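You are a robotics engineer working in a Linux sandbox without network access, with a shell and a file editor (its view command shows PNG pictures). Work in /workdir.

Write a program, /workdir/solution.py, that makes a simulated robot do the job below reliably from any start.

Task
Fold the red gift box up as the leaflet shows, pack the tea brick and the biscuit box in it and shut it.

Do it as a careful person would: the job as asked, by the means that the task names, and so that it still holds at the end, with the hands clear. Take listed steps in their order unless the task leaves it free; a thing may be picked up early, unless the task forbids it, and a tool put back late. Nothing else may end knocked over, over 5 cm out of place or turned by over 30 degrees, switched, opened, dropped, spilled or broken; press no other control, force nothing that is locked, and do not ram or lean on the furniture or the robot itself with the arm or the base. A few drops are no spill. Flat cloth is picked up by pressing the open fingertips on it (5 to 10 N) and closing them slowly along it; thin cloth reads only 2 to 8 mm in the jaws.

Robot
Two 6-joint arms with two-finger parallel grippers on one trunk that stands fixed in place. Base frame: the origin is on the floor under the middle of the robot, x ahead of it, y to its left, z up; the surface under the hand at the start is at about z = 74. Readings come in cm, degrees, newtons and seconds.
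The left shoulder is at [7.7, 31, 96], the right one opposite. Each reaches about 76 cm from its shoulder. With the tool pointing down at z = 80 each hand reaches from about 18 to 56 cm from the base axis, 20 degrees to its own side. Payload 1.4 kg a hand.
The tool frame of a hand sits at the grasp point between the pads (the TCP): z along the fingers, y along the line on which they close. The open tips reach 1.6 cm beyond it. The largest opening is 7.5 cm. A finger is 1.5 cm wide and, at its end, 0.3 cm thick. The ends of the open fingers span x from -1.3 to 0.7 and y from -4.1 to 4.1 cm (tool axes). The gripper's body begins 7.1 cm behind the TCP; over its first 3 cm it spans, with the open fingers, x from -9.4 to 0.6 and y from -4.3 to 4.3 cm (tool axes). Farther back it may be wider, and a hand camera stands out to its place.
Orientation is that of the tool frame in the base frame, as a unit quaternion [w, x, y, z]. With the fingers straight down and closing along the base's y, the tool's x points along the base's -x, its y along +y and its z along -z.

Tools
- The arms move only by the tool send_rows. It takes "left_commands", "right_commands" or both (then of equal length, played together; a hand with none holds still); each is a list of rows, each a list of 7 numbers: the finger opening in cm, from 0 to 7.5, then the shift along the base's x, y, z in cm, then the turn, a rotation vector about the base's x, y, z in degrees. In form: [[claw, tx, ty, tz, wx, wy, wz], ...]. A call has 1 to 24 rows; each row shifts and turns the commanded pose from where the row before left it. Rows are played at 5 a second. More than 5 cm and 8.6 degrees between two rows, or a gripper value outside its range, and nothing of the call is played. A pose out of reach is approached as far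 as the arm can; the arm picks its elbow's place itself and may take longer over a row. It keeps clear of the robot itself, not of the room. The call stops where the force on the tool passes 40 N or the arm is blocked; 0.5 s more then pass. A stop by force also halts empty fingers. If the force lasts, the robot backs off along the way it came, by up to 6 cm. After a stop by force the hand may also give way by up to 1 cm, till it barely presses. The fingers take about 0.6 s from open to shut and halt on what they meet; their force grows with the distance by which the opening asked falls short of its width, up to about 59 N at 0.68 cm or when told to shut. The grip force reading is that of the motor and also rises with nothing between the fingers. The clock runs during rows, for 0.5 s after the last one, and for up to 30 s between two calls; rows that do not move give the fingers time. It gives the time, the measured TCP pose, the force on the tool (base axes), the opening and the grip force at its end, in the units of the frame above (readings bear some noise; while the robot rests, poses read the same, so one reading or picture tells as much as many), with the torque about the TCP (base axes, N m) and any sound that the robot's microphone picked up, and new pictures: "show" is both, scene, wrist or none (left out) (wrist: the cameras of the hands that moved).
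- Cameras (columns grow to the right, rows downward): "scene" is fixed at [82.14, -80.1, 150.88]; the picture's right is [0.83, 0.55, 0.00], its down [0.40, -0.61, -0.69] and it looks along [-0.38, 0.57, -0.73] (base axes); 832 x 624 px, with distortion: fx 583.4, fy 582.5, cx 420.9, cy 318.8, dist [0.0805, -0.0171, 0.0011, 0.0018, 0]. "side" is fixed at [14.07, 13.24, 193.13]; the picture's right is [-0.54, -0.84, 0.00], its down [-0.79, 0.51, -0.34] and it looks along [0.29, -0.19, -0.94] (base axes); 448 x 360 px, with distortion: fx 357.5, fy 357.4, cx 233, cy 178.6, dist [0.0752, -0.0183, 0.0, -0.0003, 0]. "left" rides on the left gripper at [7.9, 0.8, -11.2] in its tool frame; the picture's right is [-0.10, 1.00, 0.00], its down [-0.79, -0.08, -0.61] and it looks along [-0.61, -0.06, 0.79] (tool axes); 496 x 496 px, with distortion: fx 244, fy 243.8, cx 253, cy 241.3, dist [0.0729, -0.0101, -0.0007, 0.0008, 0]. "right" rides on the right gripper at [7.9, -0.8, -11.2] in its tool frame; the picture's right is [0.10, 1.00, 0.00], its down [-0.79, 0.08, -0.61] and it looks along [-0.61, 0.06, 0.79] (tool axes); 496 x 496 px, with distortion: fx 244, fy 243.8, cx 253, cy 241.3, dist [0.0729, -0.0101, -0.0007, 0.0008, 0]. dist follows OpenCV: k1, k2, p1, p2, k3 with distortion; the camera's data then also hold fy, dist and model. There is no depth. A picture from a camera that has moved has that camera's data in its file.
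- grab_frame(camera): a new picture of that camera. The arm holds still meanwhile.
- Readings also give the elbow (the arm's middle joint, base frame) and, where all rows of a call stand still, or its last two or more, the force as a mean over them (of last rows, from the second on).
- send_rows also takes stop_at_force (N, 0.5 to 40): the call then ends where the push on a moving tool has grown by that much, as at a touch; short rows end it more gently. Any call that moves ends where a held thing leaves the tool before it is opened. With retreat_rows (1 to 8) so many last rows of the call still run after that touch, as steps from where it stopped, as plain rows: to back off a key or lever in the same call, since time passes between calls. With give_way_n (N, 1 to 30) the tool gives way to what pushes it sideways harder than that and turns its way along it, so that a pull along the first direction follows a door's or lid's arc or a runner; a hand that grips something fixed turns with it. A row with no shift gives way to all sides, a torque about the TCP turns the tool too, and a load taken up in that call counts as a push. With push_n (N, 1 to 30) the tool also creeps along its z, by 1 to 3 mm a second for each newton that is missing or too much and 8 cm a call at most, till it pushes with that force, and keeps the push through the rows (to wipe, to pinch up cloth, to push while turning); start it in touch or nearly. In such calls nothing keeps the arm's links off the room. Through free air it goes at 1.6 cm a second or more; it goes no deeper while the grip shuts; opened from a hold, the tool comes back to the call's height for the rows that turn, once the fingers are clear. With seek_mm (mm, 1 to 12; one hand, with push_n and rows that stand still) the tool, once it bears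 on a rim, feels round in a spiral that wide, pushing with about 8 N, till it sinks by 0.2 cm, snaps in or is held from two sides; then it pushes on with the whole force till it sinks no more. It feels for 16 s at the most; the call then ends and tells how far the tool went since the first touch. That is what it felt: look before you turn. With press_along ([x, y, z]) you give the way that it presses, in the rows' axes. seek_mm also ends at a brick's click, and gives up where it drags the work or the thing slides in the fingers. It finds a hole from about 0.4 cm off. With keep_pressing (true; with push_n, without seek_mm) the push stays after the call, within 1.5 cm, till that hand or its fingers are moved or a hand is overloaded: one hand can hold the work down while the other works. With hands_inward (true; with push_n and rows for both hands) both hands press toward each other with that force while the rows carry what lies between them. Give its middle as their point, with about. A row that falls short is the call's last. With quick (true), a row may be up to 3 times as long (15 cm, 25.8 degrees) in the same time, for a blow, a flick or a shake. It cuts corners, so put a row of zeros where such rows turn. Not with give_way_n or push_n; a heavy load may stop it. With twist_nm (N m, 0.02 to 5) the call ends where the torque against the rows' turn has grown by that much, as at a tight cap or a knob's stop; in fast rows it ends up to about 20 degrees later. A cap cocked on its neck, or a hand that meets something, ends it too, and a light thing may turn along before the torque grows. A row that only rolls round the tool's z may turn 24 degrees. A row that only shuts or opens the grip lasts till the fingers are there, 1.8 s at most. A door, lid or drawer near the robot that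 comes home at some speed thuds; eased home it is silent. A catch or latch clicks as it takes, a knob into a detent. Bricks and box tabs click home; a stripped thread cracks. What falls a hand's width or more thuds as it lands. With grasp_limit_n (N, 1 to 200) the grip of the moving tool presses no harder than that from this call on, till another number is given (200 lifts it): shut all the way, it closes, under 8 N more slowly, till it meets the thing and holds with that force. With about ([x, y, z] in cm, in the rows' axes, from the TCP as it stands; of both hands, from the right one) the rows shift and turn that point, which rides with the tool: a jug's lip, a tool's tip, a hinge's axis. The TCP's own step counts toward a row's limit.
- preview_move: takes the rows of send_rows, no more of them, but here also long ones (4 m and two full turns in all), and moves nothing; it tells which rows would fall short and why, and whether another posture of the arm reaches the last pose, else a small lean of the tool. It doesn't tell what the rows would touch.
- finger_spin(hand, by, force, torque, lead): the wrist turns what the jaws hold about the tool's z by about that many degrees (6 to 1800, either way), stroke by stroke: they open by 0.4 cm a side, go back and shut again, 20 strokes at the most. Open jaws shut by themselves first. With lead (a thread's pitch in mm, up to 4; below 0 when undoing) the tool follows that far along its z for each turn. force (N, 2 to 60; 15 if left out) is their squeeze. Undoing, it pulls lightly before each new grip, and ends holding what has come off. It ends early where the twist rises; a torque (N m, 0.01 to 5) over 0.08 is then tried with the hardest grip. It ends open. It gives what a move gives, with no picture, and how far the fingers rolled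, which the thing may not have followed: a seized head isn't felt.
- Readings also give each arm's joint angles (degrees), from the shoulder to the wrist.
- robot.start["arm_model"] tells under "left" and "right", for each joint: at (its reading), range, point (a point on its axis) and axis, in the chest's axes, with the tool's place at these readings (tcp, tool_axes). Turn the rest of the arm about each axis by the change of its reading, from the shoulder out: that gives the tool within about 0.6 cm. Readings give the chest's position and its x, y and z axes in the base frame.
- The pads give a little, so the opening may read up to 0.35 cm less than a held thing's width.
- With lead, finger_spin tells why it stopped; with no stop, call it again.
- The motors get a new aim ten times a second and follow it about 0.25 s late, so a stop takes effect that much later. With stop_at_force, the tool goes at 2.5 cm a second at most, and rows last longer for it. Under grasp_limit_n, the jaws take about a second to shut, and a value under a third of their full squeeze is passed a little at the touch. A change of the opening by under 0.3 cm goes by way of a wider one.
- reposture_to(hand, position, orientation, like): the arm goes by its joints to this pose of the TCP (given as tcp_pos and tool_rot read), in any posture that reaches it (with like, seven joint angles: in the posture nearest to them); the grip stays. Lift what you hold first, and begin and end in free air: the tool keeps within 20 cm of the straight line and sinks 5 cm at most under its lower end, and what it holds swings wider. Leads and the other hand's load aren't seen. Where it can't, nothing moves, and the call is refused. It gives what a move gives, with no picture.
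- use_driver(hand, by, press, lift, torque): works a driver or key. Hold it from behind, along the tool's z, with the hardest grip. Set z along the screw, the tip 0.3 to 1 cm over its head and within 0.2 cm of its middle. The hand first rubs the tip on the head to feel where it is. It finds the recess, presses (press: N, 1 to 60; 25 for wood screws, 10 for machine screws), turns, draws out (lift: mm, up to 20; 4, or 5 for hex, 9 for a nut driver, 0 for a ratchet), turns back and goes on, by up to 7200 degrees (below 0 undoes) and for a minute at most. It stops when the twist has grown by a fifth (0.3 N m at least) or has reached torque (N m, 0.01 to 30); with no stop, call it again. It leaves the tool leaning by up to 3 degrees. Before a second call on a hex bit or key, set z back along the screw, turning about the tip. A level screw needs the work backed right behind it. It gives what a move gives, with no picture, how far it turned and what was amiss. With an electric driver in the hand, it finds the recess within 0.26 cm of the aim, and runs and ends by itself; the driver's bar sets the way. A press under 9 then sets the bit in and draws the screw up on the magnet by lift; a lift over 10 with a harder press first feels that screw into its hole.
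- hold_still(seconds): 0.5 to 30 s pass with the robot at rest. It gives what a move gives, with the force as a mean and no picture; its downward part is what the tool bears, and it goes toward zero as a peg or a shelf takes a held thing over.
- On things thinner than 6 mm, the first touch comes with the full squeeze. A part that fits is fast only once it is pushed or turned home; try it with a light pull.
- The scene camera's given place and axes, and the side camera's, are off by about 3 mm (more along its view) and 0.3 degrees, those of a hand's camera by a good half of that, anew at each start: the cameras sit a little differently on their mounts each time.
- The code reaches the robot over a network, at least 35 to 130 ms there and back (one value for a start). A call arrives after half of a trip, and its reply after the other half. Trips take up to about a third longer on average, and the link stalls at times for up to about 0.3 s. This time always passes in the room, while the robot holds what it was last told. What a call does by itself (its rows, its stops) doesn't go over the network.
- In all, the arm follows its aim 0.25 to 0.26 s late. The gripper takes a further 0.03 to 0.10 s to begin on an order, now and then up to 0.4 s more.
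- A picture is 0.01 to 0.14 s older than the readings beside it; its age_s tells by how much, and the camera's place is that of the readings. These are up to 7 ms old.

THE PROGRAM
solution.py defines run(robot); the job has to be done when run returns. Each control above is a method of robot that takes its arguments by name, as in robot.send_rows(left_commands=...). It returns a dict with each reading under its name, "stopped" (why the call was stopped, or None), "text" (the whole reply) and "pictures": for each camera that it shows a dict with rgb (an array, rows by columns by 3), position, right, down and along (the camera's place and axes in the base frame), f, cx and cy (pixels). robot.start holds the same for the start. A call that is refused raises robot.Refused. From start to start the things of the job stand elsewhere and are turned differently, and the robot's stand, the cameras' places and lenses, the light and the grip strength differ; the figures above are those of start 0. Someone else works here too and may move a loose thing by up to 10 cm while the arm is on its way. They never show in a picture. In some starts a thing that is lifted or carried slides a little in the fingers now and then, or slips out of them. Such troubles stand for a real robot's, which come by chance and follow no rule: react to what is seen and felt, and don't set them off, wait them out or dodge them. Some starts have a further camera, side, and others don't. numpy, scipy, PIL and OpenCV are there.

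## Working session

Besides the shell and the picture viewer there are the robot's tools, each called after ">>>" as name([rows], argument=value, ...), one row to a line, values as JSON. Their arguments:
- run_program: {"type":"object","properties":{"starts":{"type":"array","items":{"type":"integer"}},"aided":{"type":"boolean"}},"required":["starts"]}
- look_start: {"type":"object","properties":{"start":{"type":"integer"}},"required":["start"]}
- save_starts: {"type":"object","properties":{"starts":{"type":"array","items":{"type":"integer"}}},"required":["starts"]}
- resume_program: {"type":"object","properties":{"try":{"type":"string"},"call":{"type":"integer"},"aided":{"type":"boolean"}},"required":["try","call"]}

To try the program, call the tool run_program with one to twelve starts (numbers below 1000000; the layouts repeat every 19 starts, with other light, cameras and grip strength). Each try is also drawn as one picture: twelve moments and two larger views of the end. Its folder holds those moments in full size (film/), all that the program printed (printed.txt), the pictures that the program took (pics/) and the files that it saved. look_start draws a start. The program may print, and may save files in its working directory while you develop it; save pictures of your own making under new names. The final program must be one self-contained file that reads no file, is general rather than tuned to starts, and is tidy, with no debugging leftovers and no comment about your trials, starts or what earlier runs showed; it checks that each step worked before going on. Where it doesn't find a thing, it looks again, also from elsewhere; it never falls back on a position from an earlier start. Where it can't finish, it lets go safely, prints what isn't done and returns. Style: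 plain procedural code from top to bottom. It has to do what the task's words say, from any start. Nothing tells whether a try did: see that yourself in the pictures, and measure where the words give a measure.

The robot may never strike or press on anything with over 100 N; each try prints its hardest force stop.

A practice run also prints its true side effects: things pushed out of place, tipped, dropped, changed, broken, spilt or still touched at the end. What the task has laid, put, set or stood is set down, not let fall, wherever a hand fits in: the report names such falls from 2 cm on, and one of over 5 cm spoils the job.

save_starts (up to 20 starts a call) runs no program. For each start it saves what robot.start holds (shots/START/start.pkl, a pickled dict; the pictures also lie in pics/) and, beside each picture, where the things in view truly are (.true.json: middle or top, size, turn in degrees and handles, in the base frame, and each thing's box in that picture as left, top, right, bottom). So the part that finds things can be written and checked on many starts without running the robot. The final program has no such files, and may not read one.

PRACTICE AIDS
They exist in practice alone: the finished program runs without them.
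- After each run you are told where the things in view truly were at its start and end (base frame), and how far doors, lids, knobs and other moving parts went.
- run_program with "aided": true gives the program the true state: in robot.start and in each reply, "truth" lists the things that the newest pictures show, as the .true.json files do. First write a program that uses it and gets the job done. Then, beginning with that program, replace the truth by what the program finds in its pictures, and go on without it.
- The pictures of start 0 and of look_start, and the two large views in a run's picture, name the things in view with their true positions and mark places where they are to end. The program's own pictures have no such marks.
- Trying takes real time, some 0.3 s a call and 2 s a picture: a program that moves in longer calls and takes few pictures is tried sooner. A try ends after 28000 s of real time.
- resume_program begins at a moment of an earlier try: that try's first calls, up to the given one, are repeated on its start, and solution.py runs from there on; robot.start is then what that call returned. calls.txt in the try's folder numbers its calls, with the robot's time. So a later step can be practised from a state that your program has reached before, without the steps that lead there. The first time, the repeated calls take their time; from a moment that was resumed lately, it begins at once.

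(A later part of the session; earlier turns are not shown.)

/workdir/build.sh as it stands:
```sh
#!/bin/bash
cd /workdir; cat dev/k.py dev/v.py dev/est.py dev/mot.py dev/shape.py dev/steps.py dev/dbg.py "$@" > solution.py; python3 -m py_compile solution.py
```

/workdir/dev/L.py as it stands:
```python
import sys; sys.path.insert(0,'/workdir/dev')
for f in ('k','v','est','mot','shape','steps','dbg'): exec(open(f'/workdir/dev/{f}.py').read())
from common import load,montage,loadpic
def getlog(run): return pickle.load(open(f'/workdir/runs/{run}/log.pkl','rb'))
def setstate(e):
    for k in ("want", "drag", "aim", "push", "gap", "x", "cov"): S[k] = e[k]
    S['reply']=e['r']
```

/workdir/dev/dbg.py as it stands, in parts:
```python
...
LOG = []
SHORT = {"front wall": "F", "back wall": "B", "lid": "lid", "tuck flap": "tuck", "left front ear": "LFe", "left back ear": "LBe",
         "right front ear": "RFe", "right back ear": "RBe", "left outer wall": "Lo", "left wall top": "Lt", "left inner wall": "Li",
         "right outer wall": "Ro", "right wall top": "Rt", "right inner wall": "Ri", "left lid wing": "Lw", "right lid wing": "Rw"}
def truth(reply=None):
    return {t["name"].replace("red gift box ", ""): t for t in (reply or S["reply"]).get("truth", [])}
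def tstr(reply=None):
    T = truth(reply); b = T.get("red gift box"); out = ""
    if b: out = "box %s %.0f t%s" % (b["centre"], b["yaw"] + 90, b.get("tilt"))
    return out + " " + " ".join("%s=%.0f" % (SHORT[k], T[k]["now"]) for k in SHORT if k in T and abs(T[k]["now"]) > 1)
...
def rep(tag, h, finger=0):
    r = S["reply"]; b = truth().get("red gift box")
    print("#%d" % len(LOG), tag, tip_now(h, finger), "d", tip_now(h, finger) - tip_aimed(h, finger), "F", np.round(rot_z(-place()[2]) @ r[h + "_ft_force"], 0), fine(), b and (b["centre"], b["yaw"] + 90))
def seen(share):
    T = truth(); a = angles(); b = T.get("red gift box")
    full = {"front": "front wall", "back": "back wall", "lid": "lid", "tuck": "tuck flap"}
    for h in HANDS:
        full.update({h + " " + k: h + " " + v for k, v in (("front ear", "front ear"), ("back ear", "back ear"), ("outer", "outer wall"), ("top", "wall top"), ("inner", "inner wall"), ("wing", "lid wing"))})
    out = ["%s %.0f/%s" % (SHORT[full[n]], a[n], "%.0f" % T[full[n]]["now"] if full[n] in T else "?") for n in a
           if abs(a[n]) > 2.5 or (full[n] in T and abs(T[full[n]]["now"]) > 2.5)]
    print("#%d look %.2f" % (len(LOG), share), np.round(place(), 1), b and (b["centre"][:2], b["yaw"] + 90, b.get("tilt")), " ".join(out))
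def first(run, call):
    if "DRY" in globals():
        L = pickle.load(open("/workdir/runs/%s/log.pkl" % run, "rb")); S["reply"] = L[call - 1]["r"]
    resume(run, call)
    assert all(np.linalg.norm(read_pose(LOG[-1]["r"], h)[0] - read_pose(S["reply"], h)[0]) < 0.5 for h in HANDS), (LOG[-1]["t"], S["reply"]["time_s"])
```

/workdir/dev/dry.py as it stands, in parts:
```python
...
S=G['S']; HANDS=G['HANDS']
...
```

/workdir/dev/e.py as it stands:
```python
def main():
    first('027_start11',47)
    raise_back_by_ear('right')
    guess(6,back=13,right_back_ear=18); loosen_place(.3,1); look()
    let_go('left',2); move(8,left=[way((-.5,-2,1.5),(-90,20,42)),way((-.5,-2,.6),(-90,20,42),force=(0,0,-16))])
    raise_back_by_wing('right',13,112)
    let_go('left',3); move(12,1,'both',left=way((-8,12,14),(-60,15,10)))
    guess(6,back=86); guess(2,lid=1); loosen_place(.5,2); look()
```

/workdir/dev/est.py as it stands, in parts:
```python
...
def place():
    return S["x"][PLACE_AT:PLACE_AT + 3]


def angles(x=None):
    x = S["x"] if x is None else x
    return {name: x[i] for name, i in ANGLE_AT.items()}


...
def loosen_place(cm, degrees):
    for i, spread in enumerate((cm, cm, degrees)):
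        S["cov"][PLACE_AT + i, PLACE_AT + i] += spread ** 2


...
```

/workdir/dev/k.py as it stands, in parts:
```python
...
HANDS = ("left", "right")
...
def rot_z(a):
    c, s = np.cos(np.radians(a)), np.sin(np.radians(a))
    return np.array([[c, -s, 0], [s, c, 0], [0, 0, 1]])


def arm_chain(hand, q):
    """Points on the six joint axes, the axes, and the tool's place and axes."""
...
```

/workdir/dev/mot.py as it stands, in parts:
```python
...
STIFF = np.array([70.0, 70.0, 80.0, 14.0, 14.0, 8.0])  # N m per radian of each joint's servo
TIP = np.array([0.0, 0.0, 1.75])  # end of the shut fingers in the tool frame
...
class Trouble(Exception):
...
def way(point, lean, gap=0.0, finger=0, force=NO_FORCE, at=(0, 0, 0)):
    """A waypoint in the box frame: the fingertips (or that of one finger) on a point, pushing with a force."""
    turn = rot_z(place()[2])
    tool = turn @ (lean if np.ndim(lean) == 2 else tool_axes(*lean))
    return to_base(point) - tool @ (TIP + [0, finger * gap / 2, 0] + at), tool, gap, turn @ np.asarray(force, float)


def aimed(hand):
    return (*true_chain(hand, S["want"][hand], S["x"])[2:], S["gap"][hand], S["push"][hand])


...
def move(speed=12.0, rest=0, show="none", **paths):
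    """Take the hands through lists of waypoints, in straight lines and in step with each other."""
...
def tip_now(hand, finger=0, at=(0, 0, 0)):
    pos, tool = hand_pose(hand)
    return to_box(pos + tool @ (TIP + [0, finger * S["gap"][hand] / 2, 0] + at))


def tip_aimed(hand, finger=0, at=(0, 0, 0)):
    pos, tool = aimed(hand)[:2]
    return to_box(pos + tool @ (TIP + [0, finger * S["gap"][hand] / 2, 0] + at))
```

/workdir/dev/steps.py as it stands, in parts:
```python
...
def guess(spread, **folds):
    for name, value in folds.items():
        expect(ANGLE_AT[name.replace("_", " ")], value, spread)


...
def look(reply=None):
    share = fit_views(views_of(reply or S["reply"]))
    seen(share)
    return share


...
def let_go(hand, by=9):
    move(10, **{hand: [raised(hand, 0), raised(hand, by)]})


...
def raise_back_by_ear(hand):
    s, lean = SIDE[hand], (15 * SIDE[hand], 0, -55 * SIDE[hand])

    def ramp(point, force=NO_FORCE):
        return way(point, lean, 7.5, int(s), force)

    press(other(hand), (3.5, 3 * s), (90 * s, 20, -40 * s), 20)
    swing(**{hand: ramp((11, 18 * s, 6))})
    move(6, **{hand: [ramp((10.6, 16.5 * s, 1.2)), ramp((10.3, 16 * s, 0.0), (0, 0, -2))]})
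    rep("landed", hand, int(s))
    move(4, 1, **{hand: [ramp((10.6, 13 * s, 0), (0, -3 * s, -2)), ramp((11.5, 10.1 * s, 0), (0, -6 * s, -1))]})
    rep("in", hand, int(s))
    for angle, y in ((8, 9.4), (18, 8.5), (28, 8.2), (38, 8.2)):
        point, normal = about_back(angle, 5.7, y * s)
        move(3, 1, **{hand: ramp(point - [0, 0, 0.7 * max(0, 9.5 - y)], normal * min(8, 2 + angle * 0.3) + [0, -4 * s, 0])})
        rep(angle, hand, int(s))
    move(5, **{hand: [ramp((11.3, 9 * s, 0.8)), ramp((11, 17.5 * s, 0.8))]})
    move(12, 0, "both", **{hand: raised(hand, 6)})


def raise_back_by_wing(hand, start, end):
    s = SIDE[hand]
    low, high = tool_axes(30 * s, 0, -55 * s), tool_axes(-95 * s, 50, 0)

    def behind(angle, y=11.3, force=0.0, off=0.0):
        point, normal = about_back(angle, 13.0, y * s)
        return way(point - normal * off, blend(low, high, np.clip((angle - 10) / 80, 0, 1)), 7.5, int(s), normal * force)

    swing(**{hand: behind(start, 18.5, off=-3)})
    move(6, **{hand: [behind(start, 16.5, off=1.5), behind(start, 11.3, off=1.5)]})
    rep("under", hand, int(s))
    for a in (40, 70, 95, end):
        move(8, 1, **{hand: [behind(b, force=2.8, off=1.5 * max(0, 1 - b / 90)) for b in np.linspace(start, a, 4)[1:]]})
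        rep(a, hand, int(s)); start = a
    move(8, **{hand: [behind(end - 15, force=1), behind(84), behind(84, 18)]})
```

```bash
cd /workdir; cat > dev/q.py <<'E'
exec(open('/workdir/dev/L.py').read())
L=getlog(sys.argv[1]); e=L[int(sys.argv[2])-1 if len(sys.argv)>2 else -1]; setstate(e)
for h in HANDS: print(h,[np.round(tip_now(h,f),1) for f in (-1,1)],np.round(rot_z(-place()[2])@e['r'][h+'_ft_force']),e['r'][h+'_finger_gap'])
print(tstr())
E
python3 dev/q.py 028_start11; ls runs/028_start11/film | tail -3
```

```text
left [array([ 3.9, -2.7,  1.1]), array([ 3.9, -2.7,  1.1])] [ 0. -1.  0.] 0.0
right [array([ 11.1, -14.7,   0.2]), array([ 12.4, -10.6,   6.3])] [-1. -0.  1.] 7.5
box [36.2, 9.5, 74.2] 2 t0 LBe=15 RBe=16
09_99s.png
10_105s.png
11_105s.png
```

```bash
cd /workdir
python3 - <<'E'
s=open('dev/steps.py').read()
a=s.index("    move(6, **{hand: [ramp((10.6, 16.5"); b=s.index("    move(5, **{hand: [ramp((11.3, 9")
s=s[:a]+'''    move(6, 1, **{hand: [ramp((9.8, 16.5 * s, 1.5)), ramp((9.8, 16 * s, 0.45))]})
    rep("landed", hand, int(s))
    for point, up in (((10.0, 14.2, 0.55), 1), ((10.8, 12, 1.0), 2), ((11.5, 10.5, 1.4), 5), ((11.5, 9.3, 1.6), 7), ((11.2, 8.3, 2.0), 8), ((10.6, 8.2, 3.0), 8)):
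        move(4, 1, **{hand: ramp(np.array(point) * [1, s, 1], (-0.3 * up, -0.7 * up * s, up))})
        rep(point[1], hand, int(s))
'''+s[b:]
open('dev/steps.py','w').write(s)
E
./build.sh dev/e.py; python3 dev/dry.py 11
```

```text
dry calls 23 time 139
```

>>> resume_program(try="027_start11", call=47, aided=true)

```text
start 11: the program ran to its end; ended at 138 s after 23 calls; force stops 0; side effects: none; picture: runs/029_start11/film.png
truly, at the start (base frame, cm): red gift box middle [37.1, 5.5, 74.1], turned -77.0 degrees; tea brick middle [39.8, 43.6, 75.0], turned 19.0 degrees; red gift box inside top [37.5, 5.6, 74.3], turned -77.0 degrees; biscuit box middle [48.0, -23.2, 74.9], turned -136.0 degrees; red gift box left inner wall middle [32.4, 25.1, 74.1], turned to 0.0 degrees (shut 90.0, open 0.0); red gift box left wall top middle [33.2, 21.7, 74.1], turned to 0.0 degrees (shut 90.0, open 0.0); red gift box right inner wall middle [41.7, -14.2, 74.1], turned to 0.0 degrees (shut 90.0, open 0.0); red gift box left outer wall middle [34.1, 18.2, 74.1], turned to -0.0 degrees (shut 90.0, open 0.0); red gift box left front ear middle [25.5, 15.2, 74.1], turned to -0.0 degrees (shut 90.0, open 0.0); red gift box right wall top middle [40.9, -10.8, 74.1], turned to 0.0 degrees (shut 90.0, open 0.0); red gift box right front ear middle [31.1, -8.4, 74.1], turned to -0.0 degrees (shut 90.0, open 0.0); red gift box left back ear middle [43.1, 19.4, 74.1], turned to 0.0 degrees (shut 90.0, open 0.0)
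truly, at the end (base frame, cm): red gift box middle [36.2, 9.5, 74.1], turned -88.0 degrees; tea brick middle [44.9, 45.8, 75.0], turned 0.0 degrees; red gift box inside top [36.6, 9.5, 74.3], turned -88.0 degrees; biscuit box middle [45.0, -42.6, 74.9], turned -180.0 degrees; red gift box right inner wall middle [37.0, -10.7, 74.2], turned to -0.0 degrees (shut 90.0, open 0.0); red gift box right wall top middle [36.9, -7.2, 74.2], turned to -0.0 degrees (shut 90.0, open 0.0); red gift box left front ear middle [26.7, 21.2, 74.2], turned to 0.0 degrees (shut 90.0, open 0.0); red gift box right outer wall middle [36.7, -3.6, 74.2], turned to 0.0 degrees (shut 90.0, open 0.0); red gift box right back ear middle [45.7, -2.0, 75.2], turned to 24.7 degrees (shut 90.0, open 0.0); red gift box left outer wall middle [35.7, 22.6, 74.2], turned to 0.0 degrees (shut 90.0, open 0.0); red gift box left wall top middle [35.5, 26.1, 74.2], turned to 0.0 degrees (shut 90.0, open 0.0); red gift box left inner wall middle [35.4, 29.7, 74.2], turned to 0.0 degrees (shut 90.0, open 0.0); red gift box front wall middle [27.1, 9.1, 74.2], turned to 0.0 degrees (shut 90.0, open 0.0); red gift box right front ear middle [27.7, -3.0, 74.2], turned to 0.0 degrees (shut 90.0, open 0.0); red gift box right lid wing middle [54.8, -0.9, 74.2], turned to 0.0 degrees (shut 90.0, open 0.0); red gift box left back ear middle [44.7, 21.9, 74.8], turned to 14.5 degrees (shut 90.0, open 0.0)
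truly, parts that move: red gift box left inner wall turns from 90 (shut) to 0 (open) degrees: 0 at the start, 0 to 0 on the way, 0 at the end; red gift box left wall top turns from 90 (shut) to 0 (open) degrees: 0 at the start, 0 to 0 on the way, 0 at the end; red gift box right inner wall turns from 90 (shut) to 0 (open) degrees: 0 at the start, 0 to 0 on the way, -0 at the end; red gift box left outer wall turns from 90 (shut) to 0 (open) degrees: -0 at the start, -0 to 0.1 on the way, 0 at the end; red gift box left front ear turns from 90 (shut) to 0 (open) degrees: -0 at the start, -0 to -0 on the way, 0 at the end; red gift box right wall top turns from 90 (shut) to 0 (open) degrees: 0 at the start, 0 to 0 on the way, -0 at the end; red gift box right front ear turns from 90 (shut) to 0 (open) degrees: -0 at the start, -0 to -0 on the way, 0 at the end; red gift box left back ear turns from 90 (shut) to 0 (open) degrees: 0 at the start, 0 to 14.6 on the way, 14.5 at the end
#51 landed [  9.89 -16.28   0.29] d [-0.02 -0.08 -0.16] F [-2. -1.  2.] RBe=15.6 LBe=14.6 ([36.2, 9.5, 74.1], 2.0)
#52 14.2 [ 10.12 -13.93   0.96] d [0.13 0.27 0.41] F [-2. -2.  1.] RBe=16.9 LBe=14.6 ([36.2, 9.5, 74.1], 2.0)
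#53 12 [ 10.73 -11.63   1.46] d [-0.06  0.37  0.47] F [-3. -3.  0.] RBe=34.6 LBe=14.6 ([36.2, 9.5, 74.1], 2.0)
#54 10.5 [11.15 -8.95  3.23] d [-0.34  1.55  1.83] F [-3. -3.  1.] RBe=101.2 LBe=14.5 ([36.2, 9.5, 74.1], 2.0)
#55 9.3 [11.35 -6.3   4.96] d [-0.15  3.    3.36] F [-0. -1. -0.] RBe=125.2 LBe=14.5 ([36.2, 9.5, 74.1], 2.0)
#56 8.3 [10.99 -4.33  6.98] d [-0.2   3.97  4.98] F [-0.  0. -2.] RBe=62.8 LBe=14.5 ([36.2, 9.5, 74.1], 2.0)
#57 8.2 [10.25 -4.31  8.09] d [-0.34  3.89  5.1 ] F [ 3.  0. -2.] RBe=62.7 LBe=14.5 ([36.2, 9.5, 74.1], 2.0)
#59 look 0.76 [36.1  9.4  2.3] ([36.2, 9.5], 2.0, 0) LBe -0/14 RBe 23/25
#63 under [ 19.08 -11.69   1.34] d [ 0.04 -0.13 -0.13] F [-3. -1.  1.] RBe=24.7 lid=0.2 LBe=14.5 ([36.2, 9.5, 74.1], 2.0)
#64 40 [ 15.89 -10.62   8.33] d [-0.5   0.68  0.62] F [ 3.  2. -0.] RBe=24.7 lid=0.2 LBe=14.5 ([36.2, 9.5, 74.1], 2.0)
#65 70 [  9.22 -10.98  11.68] d [-1.43  0.32 -0.42] F [-0. -0.  0.] RBe=24.7 LBe=14.5 ([36.2, 9.5, 74.1], 2.0)
#66 95 [  2.94 -11.5   11.91] d [-1.82 -0.2  -1.04] F [ 2.  0. -1.] RBe=24.7 LBe=14.5 ([36.2, 9.5, 74.1], 2.0)
#67 112 [ -0.81 -11.79  10.84] d [-1.83 -0.49 -1.21] F [ 1. -1.  0.] RBe=24.7 LBe=14.5 ([36.2, 9.5, 74.1], 2.0)
#70 look 0.46 [36.1  9.4  2.2] ([36.2, 9.5], 2.0, 0) B 83/? LBe -0/14 RBe 23/25
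```

```bash
cd /workdir; cat >> dev/mot.py <<'E'


def missing_force(hand):
    """The further push (box frame) that would bring the fingertips to where they are aimed."""
    q = S["want"][hand]
    points, axes, pos, tool = arm_chain(hand, q)
    levers = np.cross(axes, pos + tool @ TIP - points)
    give = levers.T @ (levers / STIFF[:, None]) / 100
    return rot_z(-place()[2]) @ np.linalg.solve(give, rot_z(place()[2]) @ (tip_aimed(hand) - tip_now(hand)))


def follow(speed=4.0, most=14.0, gain=0.8, **paths):
    """Go from waypoint to waypoint against an unknown load, adding the push that was missing at the last one."""
    turn = rot_z(place()[2])
    extra = {hand: np.zeros(3) for hand in paths}
    for step in zip(*paths.values()):
        move(speed, **{hand: (*wp[:3], wp[3] + turn @ extra[hand]) for hand, wp in zip(paths, step)})
        for hand in paths:
            trace(hand)
            extra[hand] = extra[hand] + gain * missing_force(hand)
            if np.linalg.norm(extra[hand]) > most:
                raise Trouble("the %s hand is held back" % hand)
E
cat >> dev/dbg.py <<'E'
QUIET = [False]
def trace(h):
    if not QUIET[0]: print("   %s" % h[0], np.round(tip_aimed(h), 1), np.round(tip_now(h) - tip_aimed(h), 1), np.round(rot_z(-place()[2]) @ S["push"][h]), " ".join("%s=%.0f" % (SHORT[k], t["now"]) for k, t in truth().items() if k in SHORT and (not WATCH or SHORT[k] in WATCH) and abs(t["now"]) > 1))
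WATCH = []
E
python3 - <<'E'
s=open('dev/dbg.py').read()
s=s.replace('''def seen(share):
''','''def seen(share):
    if LOG: LOG[-1].update(x=S["x"].copy(), cov=S["cov"].copy())
''')
open('dev/dbg.py','w').write(s)
s=open('dev/steps.py').read()
a=s.index("    move(6, 1, **{hand: [ramp((9.8, 16.5"); b=s.index("    move(5, **{hand: [ramp((11.3, 9")
s=s[:a]+'''    move(6, **{hand: ramp((9.8, 16.5 * s, 1.5))})
    path = ((9.8, 16, 0.7), (9.8, 15, 0.65), (10, 13.8, 0.7), (10.5, 12.6, 0.9), (11, 11.6, 1.0), (11.4, 10.8, 1.05), (11.5, 10.1, 1.1),
            (11.5, 9.4, 1.2), (11.5, 8.7, 1.4), (11.3, 8.3, 2.0), (10.9, 8.2, 2.6), (10.5, 8.2, 3.1), (10.5, 8.2, 3.1))
    follow(**{hand: [ramp(np.array(point) * [1, s, 1]) for point in path]})
'''+s[b:]
a=s.index("    rep(\"under\""); b=s.index("    move(8, **{hand: [behind(end - 15")
s=s[:a]+'''    stops = [*np.arange(start + 15, end - 14, 15), end - 8, end - 3, end, end]
    follow(8, **{hand: [behind(a, force=2.8, off=1.5 * max(0, 1 - a / 90)) for a in stops]})
'''+s[b:]
open('dev/steps.py','w').write(s)
E
cat > dev/e.py <<'E'
def main():
    first('027_start11',47)
    guess(5,left_back_ear=15,right_back_ear=15); look()
    WATCH[:]=['B','RBe','lid','Rw']
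    raise_back_by_ear('right')
    guess(6,back=13,right_back_ear=18); loosen_place(.3,1); look()
    if angles()['back']<8 and 'DRY' not in globals(): return
    let_go('left',2); move(8,left=[way((-.5,-2,1.5),(-90,20,42)),way((-.5,-2,.6),(-90,20,42),force=(0,0,-16))])
    raise_back_by_wing('right',angles()['back'],112)
    let_go('left',3); move(12,1,'both',left=way((-8,12,14),(-60,15,10)))
    guess(6,back=86); guess(2,lid=1); loosen_place(.5,2); look()
E
./build.sh dev/e.py; python3 dev/dry.py 11
```

```text
dry calls 35 time 144
```

>>> resume_program(try="027_start11", call=47, aided=true)

```text
start 11: the program ran to its end; ended at 119 s after 19 calls; force stops 0; side effects: gift box is still touched; picture: runs/030_start11/film.png
truly, at the start (base frame, cm): red gift box middle [37.1, 5.5, 74.1], turned -77.0 degrees; tea brick middle [39.8, 43.6, 75.0], turned 19.0 degrees; red gift box inside top [37.5, 5.6, 74.3], turned -77.0 degrees; biscuit box middle [48.0, -23.2, 74.9], turned -136.0 degrees; red gift box left inner wall middle [32.4, 25.1, 74.1], turned to 0.0 degrees (shut 90.0, open 0.0); red gift box left wall top middle [33.2, 21.7, 74.1], turned to 0.0 degrees (shut 90.0, open 0.0); red gift box right inner wall middle [41.7, -14.2, 74.1], turned to 0.0 degrees (shut 90.0, open 0.0); red gift box left outer wall middle [34.1, 18.2, 74.1], turned to -0.0 degrees (shut 90.0, open 0.0); red gift box left front ear middle [25.5, 15.2, 74.1], turned to -0.0 degrees (shut 90.0, open 0.0); red gift box right wall top middle [40.9, -10.8, 74.1], turned to 0.0 degrees (shut 90.0, open 0.0); red gift box right front ear middle [31.1, -8.4, 74.1], turned to -0.0 degrees (shut 90.0, open 0.0); red gift box left back ear middle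 [43.1, 19.4, 74.1], turned to 0.0 degrees (shut 90.0, open 0.0)
truly, at the end (base frame, cm): red gift box middle [36.2, 9.7, 74.1], turned -86.0 degrees; tea brick middle [44.9, 45.8, 75.0], turned 0.0 degrees; red gift box inside top [36.6, 9.7, 74.3], turned -86.0 degrees; biscuit box middle [45.0, -42.6, 74.9], turned -180.0 degrees; red gift box back wall middle [45.3, 10.3, 74.5], turned to 6.1 degrees (shut 90.0, open 0.0); red gift box right back ear middle [45.9, -1.6, 75.4], turned to 21.3 degrees (shut 90.0, open 0.0); red gift box right outer wall middle [37.1, -3.4, 74.2], turned to 0.0 degrees (shut 90.0, open 0.0); red gift box front wall middle [27.1, 9.1, 74.2], turned to 0.2 degrees (shut 90.0, open 0.0); red gift box right lid wing middle [55.0, -0.2, 75.4], turned to 0.0 degrees (shut 90.0, open 0.0); red gift box right wall top middle [37.3, -7.0, 74.2], turned to -0.0 degrees (shut 90.0, open 0.0); red gift box right inner wall middle [37.5, -10.5, 74.2], turned to -0.0 degrees (shut 90.0, open 0.0); red gift box right front ear middle [28.0, -3.0, 74.2], turned to 0.0 degrees (shut 90.0, open 0.0); red gift box left outer wall middle [35.4, 22.8, 74.2], turned to 0.7 degrees (shut 90.0, open 0.0); red gift box left back ear middle [44.3, 22.3, 75.1], turned to 14.4 degrees (shut 90.0, open 0.0); red gift box lid middle [54.3, 10.9, 75.4], turned to -0.8 degrees (shut 90.0, open 0.0); red gift box left front ear middle [26.4, 21.2, 74.2], turned to 0.3 degrees (shut 90.0, open 0.0)
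truly, parts that move: red gift box left inner wall turns from 90 (shut) to 0 (open) degrees: 0 at the start, 0 to 0 on the way, 0 at the end; red gift box left wall top turns from 90 (shut) to 0 (open) degrees: 0 at the start, 0 to 0 on the way, 0 at the end; red gift box right inner wall turns from 90 (shut) to 0 (open) degrees: 0 at the start, 0 to 0 on the way, -0 at the end; red gift box left outer wall turns from 90 (shut) to 0 (open) degrees: -0 at the start, -0 to 0.7 on the way, 0.7 at the end; red gift box left front ear turns from 90 (shut) to 0 (open) degrees: -0 at the start, -0 to 0.3 on the way, 0.3 at the end; red gift box right wall top turns from 90 (shut) to 0 (open) degrees: 0 at the start, 0 to 0 on the way, -0 at the end; red gift box right front ear turns from 90 (shut) to 0 (open) degrees: -0 at the start, -0 to -0 on the way, 0 at the end; red gift box left back ear turns from 90 (shut) to 0 (open) degrees: 0 at the start, 0 to 14.6 on the way, 14.4 at the end
#47 look 0.66 [36.   9.6  1.5] ([36.1, 9.5], 2.0, 0) LBe 15/15 RBe 15/16
   r [ 10.3 -13.9   3.8] [-0.  -0.1 -0.2] [0. 0. 0.] RBe=16
   r [ 10.3 -12.9   3.7] [ 0.  -0.1 -0.1] [-0.  0.  0.] RBe=16
   r [ 10.5 -11.7   3.8] [ 0.  -0.   0.1] [-0.  0.  0.] RBe=16
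   r [ 11.  -10.5   4. ] [-0.2 -0.1 -0.2] [-0.  0.  0.] RBe=22
   r [11.5 -9.5  4.1] [-0.1 -0.1 -0.2] [0. 1. 0.] RBe=29
   r [11.9 -8.7  4.1] [-0.1 -0.1 -0.2] [0. 1. 0.] RBe=33
   r [12.  -8.   4.2] [ 0.1 -0.4 -0.5] [1. 1. 0.] RBe=35
   r [12.  -7.3  4.3] [ 0.1 -0.6 -0.6] [0. 2. 1.] RBe=37
   r [12.  -6.6  4.5] [ 0.3 -0.8 -0.7] [0. 3. 1.] RBe=39 B=4
   r [11.8 -6.2  5.1] [ 0.6 -1.  -1.1] [0. 4. 2.] RBe=40 B=5
   r [11.4 -6.1  5.7] [ 0.7 -0.9 -1. ] [-1.  5.  3.] RBe=42 B=13
   r [11.  -6.1  6.2] [ 0.8 -0.7 -0.7] [-3.  6.  5.] RBe=44 B=21
   r [11.  -6.1  6.2] [ 0.7 -0.5 -0.5] [-4.  6.  6.] RBe=44 B=23
#66 look 0.70 [36.1  9.6  3.7] ([36.2, 9.7], 4.0, 0) B 5/6 LBe 15/14 RBe 21/21
```

```bash
cd /workdir; ls; ls dev; wc -l dev/*.py
```

```text
__pycache__
build.sh
dev
pics
runs
shots
solution.py
start0
L.py
a1.py
a2.py
a3.py
b3.png
common.py
dbg.py
dry.py
e.py
e1.py
e2.py
e3.py
e4.py
e5.py
e6.py
e_cal.py
est.py
k.py
kin0.py
l6.png
m.png
m0.py
mot.py
pnp.pkl
q.py
shape.py
steps.py
t1.py
t2.py
t3.py
t4.py
v.py
    7 dev/L.py
   20 dev/a1.py
   42 dev/a2.py
   11 dev/a3.py
   39 dev/common.py
   76 dev/dbg.py
   59 dev/dry.py
   11 dev/e.py
   18 dev/e1.py
   19 dev/e2.py
   18 dev/e3.py
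   33 dev/e4.py
   21 dev/e5.py
   19 dev/e6.py
   22 dev/e_cal.py
  192 dev/est.py
   93 dev/k.py
   24 dev/kin0.py
   29 dev/m0.py
  143 dev/mot.py
    4 dev/q.py
   33 dev/shape.py
  165 dev/steps.py
   31 dev/t1.py
   26 dev/t2.py
   18 dev/t3.py
   12 dev/t4.py
  170 dev/v.py
 1355 total
```

```bash
cd /workdir; cat dev/k.py dev/mot.py
```

```text
import numpy as np
import cv2
from scipy.spatial.transform import Rotation as Rot

HANDS = ("left", "right")
SIDE = {"left": 1.0, "right": -1.0}
TABLE_Z = 74.0

# ---------------------------------------------------------------- arm kinematics
JOINT_LO = np.array([-148.0, -88.0, 2.0, -88.0, 2.0, -118.0])
JOINT_HI = np.array([173.0, 118.0, 175.0, 88.0, 178.0, 118.0])
UPPER, FORE_X, FORE_Z, WRIST = 26.4, 24.5, 6.0, 7.4
TCP_FROM_WRIST = np.array([4.4, 0.0, 16.63])
DOWN = np.diag([-1.0, 1.0, -1.0])


def rot_x(a):
    c, s = np.cos(np.radians(a)), np.sin(np.radians(a))
    return np.array([[1, 0, 0], [0, c, -s], [0, s, c]])


def rot_y(a):
    c, s = np.cos(np.radians(a)), np.sin(np.radians(a))
    return np.array([[c, 0, s], [0, 1, 0], [-s, 0, c]])


def rot_z(a):
    c, s = np.cos(np.radians(a)), np.sin(np.radians(a))
    return np.array([[c, -s, 0], [s, c, 0], [0, 0, 1]])


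def arm_chain(hand, q):
    """Points on the six joint axes, the axes, and the tool's place and axes."""
    s = SIDE[hand]
    base = np.array([6.0, 30.0 * s, 96.0])
    r1 = rot_z(-s * q[0])
    shoulder = base + r1[:, 0] * 2.0
    r2 = r1 @ rot_y(q[1])
    elbow = shoulder + r2[:, 2] * UPPER
    r3 = r2 @ rot_y(q[2] - 90)
    pitch = elbow + r3 @ [FORE_X, 0, FORE_Z]
    r4 = r3 @ rot_y(q[3] - 90)
    wrist = pitch - r4[:, 2] * WRIST
    r5 = r4 @ rot_x(s * (q[4] - 90))
    tool = r5 @ rot_z(s * q[5]) @ DOWN
    points = np.array([base, shoulder, elbow, pitch, wrist, wrist])
    axes = np.array([[0, 0, -s], r1[:, 1], r1[:, 1], r1[:, 1], s * r4[:, 0], s * r5[:, 2]])
    return points, axes, wrist + tool @ TCP_FROM_WRIST, tool


def forward(hand, q):
    return arm_chain(hand, q)[2:]


def inverse(hand, pos, tool):
    """Elbow-up joint angles for a tool pose; the elbow straightens where it is too far."""
    s = SIDE[hand]
    w = pos - tool @ TCP_FROM_WRIST - [6.0, 30.0 * s, 96.0]
    swing = np.degrees(np.arctan2(w[1], w[0]))
    m = rot_z(-swing) @ tool @ DOWN
    lean = np.degrees(np.arctan2(m[0, 2], m[2, 2]))
    yaw = -np.degrees(np.arcsin(np.clip(m[1, 2], -1, 1)))
    roll = np.degrees(np.arctan2(m[1, 0], m[1, 1]))
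    x = np.hypot(w[0], w[1]) - 2.0 + WRIST * np.sin(np.radians(lean))
    z = w[2] + WRIST * np.cos(np.radians(lean))
    fore, d = np.hypot(FORE_X, FORE_Z), np.hypot(x, z)
    bend = np.degrees(np.arccos(np.clip((d * d - UPPER ** 2 - fore ** 2) / (2 * UPPER * fore), -1, 1)))
    lift = np.degrees(np.arctan2(x, z) - np.arctan2(fore * np.sin(np.radians(bend)), UPPER + fore * np.cos(np.radians(bend))))
    elbow = bend + np.degrees(np.arctan2(FORE_Z, FORE_X))
    return np.array([-s * swing, lift, elbow, lean + 180 - lift - elbow, 90 + s * yaw, s * roll])


def joint_room(q):
    """Degrees left to the nearest joint limit, a stretched elbow counting as one."""
    return min(np.min(q - JOINT_LO), np.min(JOINT_HI - q), q[2] - 18.0)


def read_joints(reply, hand):
    return np.delete(np.array(reply[hand + "_joint angles"], float), 2)


def read_pose(reply, hand):
    w, x, y, z = reply[hand + "_tool_rot"]
    return np.array(reply[hand + "_tcp_pos"], float), Rot.from_quat([x, y, z, w]).as_matrix()


def tool_axes(yaw, pitch=0.0, roll=0.0):
    """Fingers down, turned by yaw; pitch leans the tips toward the yaw direction, roll to its left."""
    return rot_z(yaw) @ rot_y(-pitch) @ rot_x(roll) @ DOWN


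def turn_between(a, b):
    return Rot.from_matrix(b @ a.T).as_rotvec(degrees=True)

# ---------------------------------------------------------------- moving
STICK = np.array([0.24, 0.8, 0.6, 0.45, 0.5, 0.42])  # degrees by which friction holds each joint back
STIFF = np.array([70.0, 70.0, 80.0, 14.0, 14.0, 8.0])  # N m per radian of each joint's servo
TIP = np.array([0.0, 0.0, 1.75])  # end of the shut fingers in the tool frame
NO_FORCE = np.zeros(3)


class Trouble(Exception):
    pass


def to_base(point):
    """A point of the box frame (z from the table up) in the base frame."""
    return rot_z(place()[2]) @ np.asarray(point, float) + [place()[0], place()[1], TABLE_Z]


def to_box(point):
    return rot_z(place()[2]).T @ (point - [place()[0], place()[1], TABLE_Z])


def way(point, lean, gap=0.0, finger=0, force=NO_FORCE, at=(0, 0, 0)):
    """A waypoint in the box frame: the fingertips (or that of one finger) on a point, pushing with a force."""
    turn = rot_z(place()[2])
    tool = turn @ (lean if np.ndim(lean) == 2 else tool_axes(*lean))
    return to_base(point) - tool @ (TIP + [0, finger * gap / 2, 0] + at), tool, gap, turn @ np.asarray(force, float)


def aimed(hand):
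    return (*true_chain(hand, S["want"][hand], S["x"])[2:], S["gap"][hand], S["push"][hand])


def reachable(hand, pose, room=2.0):
    return joint_room(joints_for(hand, *pose[:2])) >= room


def lead_for(hand, q, force):
    """Degrees by which the joints must be led for the fingertips to push with this force."""
    points, axes, pos, tool = arm_chain(hand, q)
    return np.degrees(np.sum(axes * np.cross(pos + tool @ TIP - points, force), 1) / 100 / STIFF)


def play(tracks, show="none", **options):
    """Run lists of (joints, opening, force), one to a row, leading each joint by its friction and its load."""
    for hand, track in tracks.items():
        tight = min((row[0] for row in track), key=joint_room)
        if joint_room(tight) < 0.8:
            raise Trouble("a pose lies out of the %s arm's reach %s" % (hand, np.round(tight)))
    steps = {}
    for hand, track in tracks.items():
        steps[hand] = []
        for q, gap, force in track:
            S["drag"][hand] = np.clip(S["drag"][hand] + (q - S["want"][hand]) / 0.1, -1, 1)
            pos, tool = forward(hand, q + STICK * S["drag"][hand] + lead_for(hand, q, force))
            old_pos, old_tool = S["aim"][hand]
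            steps[hand].append(np.r_[gap, pos - old_pos, turn_between(old_tool, tool)])
            S["aim"][hand], S["want"][hand], S["gap"][hand], S["push"][hand] = (pos, tool), q, gap, force
    rows = {hand: [] for hand in tracks}
    for row in zip(*steps.values()):
        parts = int(max(max(np.linalg.norm(r[1:4]) / 4.8, np.linalg.norm(r[4:]) / 8.4) for r in row)) + 1
        for hand, r in zip(steps, row):
            rows[hand] += [[float(v) for v in (r[0], *(r[1:] / parts))]] * parts
    count = len(next(iter(rows.values())))
    for first in range(0, count, 24):
        reply = S["robot"].send_rows(show=show if first + 24 >= count else "none", **options,
                                     **{hand + "_commands": rows[hand][first:first + 24] for hand in rows})
        S["reply"] = reply
        note(reply, tracks)
        short = [key for key in reply if "out of reach" in key]
        if reply["stopped"] or short:
            for hand in tracks:
                S["aim"][hand], S["want"][hand] = read_pose(reply, hand), read_joints(reply, hand)
                S["drag"][hand], S["push"][hand] = np.zeros(6), NO_FORCE
            raise Trouble(reply["stopped"] or reply[short[0]])
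    return reply


def move(speed=12.0, rest=0, show="none", **paths):
    """Take the hands through lists of waypoints, in straight lines and in step with each other."""
    paths = {hand: [aimed(hand)] + (path if isinstance(path, list) else [path]) for hand, path in paths.items()}
    tracks = {hand: [] for hand in paths}
    for k in range(1, max(len(path) for path in paths.values())):
        legs = {hand: (path[min(k - 1, len(path) - 1)], path[min(k, len(path) - 1)]) for hand, path in paths.items()}
        count = max(max(np.linalg.norm(b[0] - a[0]) * 5 / speed, np.linalg.norm(turn_between(a[1], b[1])) / min(6.0, speed),
                        abs(b[2] - a[2]) / 2.0, np.linalg.norm(b[3] - a[3]) / 6.0) for a, b in legs.values())
        count = max(1, int(np.ceil(count - 1e-6)))
        for hand, (a, b) in legs.items():
            turn = turn_between(a[1], b[1])
            for f in np.arange(1, count + 1) / count:
                tool = turned(turn * f) @ a[1]
                tip = (a[0] + a[1] @ TIP) * (1 - f) + (b[0] + b[1] @ TIP) * f
                tracks[hand].append((joints_for(hand, tip - tool @ TIP, tool), a[2] + (b[2] - a[2]) * f, a[3] + (b[3] - a[3]) * f))
    for hand, track in tracks.items():
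        track += [track[-1] if track else (S["want"][hand], S["gap"][hand], S["push"][hand])] * rest
    return play(tracks, show)


def swing(rest=0, show="none", **targets):
    """Take the hands to waypoints through free air, turning the joints evenly."""
    goal = {hand: joints_for(hand, *target[:2]) for hand, target in targets.items()}
    count = 1
    while True:
        tracks = {hand: [S["want"][hand] + (q - S["want"][hand]) * i / count for i in range(count + 1)]
                  for hand, q in goal.items()}
        poses = [[forward(hand, q) for q in track] for hand, track in tracks.items()]
        if all(np.linalg.norm(b[0] - a[0]) < 3.2 and np.linalg.norm(turn_between(a[1], b[1])) < 6.0
               for row in poses for a, b in zip(row, row[1:])):
            break
        count += 1
    return play({hand: [(q, targets[hand][2], NO_FORCE) for q in track[1:] + [track[-1]] * rest]
                 for hand, track in tracks.items()}, show)


def tip_now(hand, finger=0, at=(0, 0, 0)):
    pos, tool = hand_pose(hand)
    return to_box(pos + tool @ (TIP + [0, finger * S["gap"][hand] / 2, 0] + at))


def tip_aimed(hand, finger=0, at=(0, 0, 0)):
    pos, tool = aimed(hand)[:2]
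    return to_box(pos + tool @ (TIP + [0, finger * S["gap"][hand] / 2, 0] + at))


def missing_force(hand):
    """The further push (box frame) that would bring the fingertips to where they are aimed."""
    q = S["want"][hand]
    points, axes, pos, tool = arm_chain(hand, q)
    levers = np.cross(axes, pos + tool @ TIP - points)
    give = levers.T @ (levers / STIFF[:, None]) / 100
    return rot_z(-place()[2]) @ np.linalg.solve(give, rot_z(place()[2]) @ (tip_aimed(hand) - tip_now(hand)))


def follow(speed=4.0, most=14.0, gain=0.8, **paths):
    """Go from waypoint to waypoint against an unknown load, adding the push that was missing at the last one."""
    turn = rot_z(place()[2])
    extra = {hand: np.zeros(3) for hand in paths}
    for step in zip(*paths.values()):
        move(speed, **{hand: (*wp[:3], wp[3] + turn @ extra[hand]) for hand, wp in zip(paths, step)})
        for hand in paths:
            trace(hand)
            extra[hand] = extra[hand] + gain * missing_force(hand)
            if np.linalg.norm(extra[hand]) > most:
                raise Trouble("the %s hand is held back" % hand)
```

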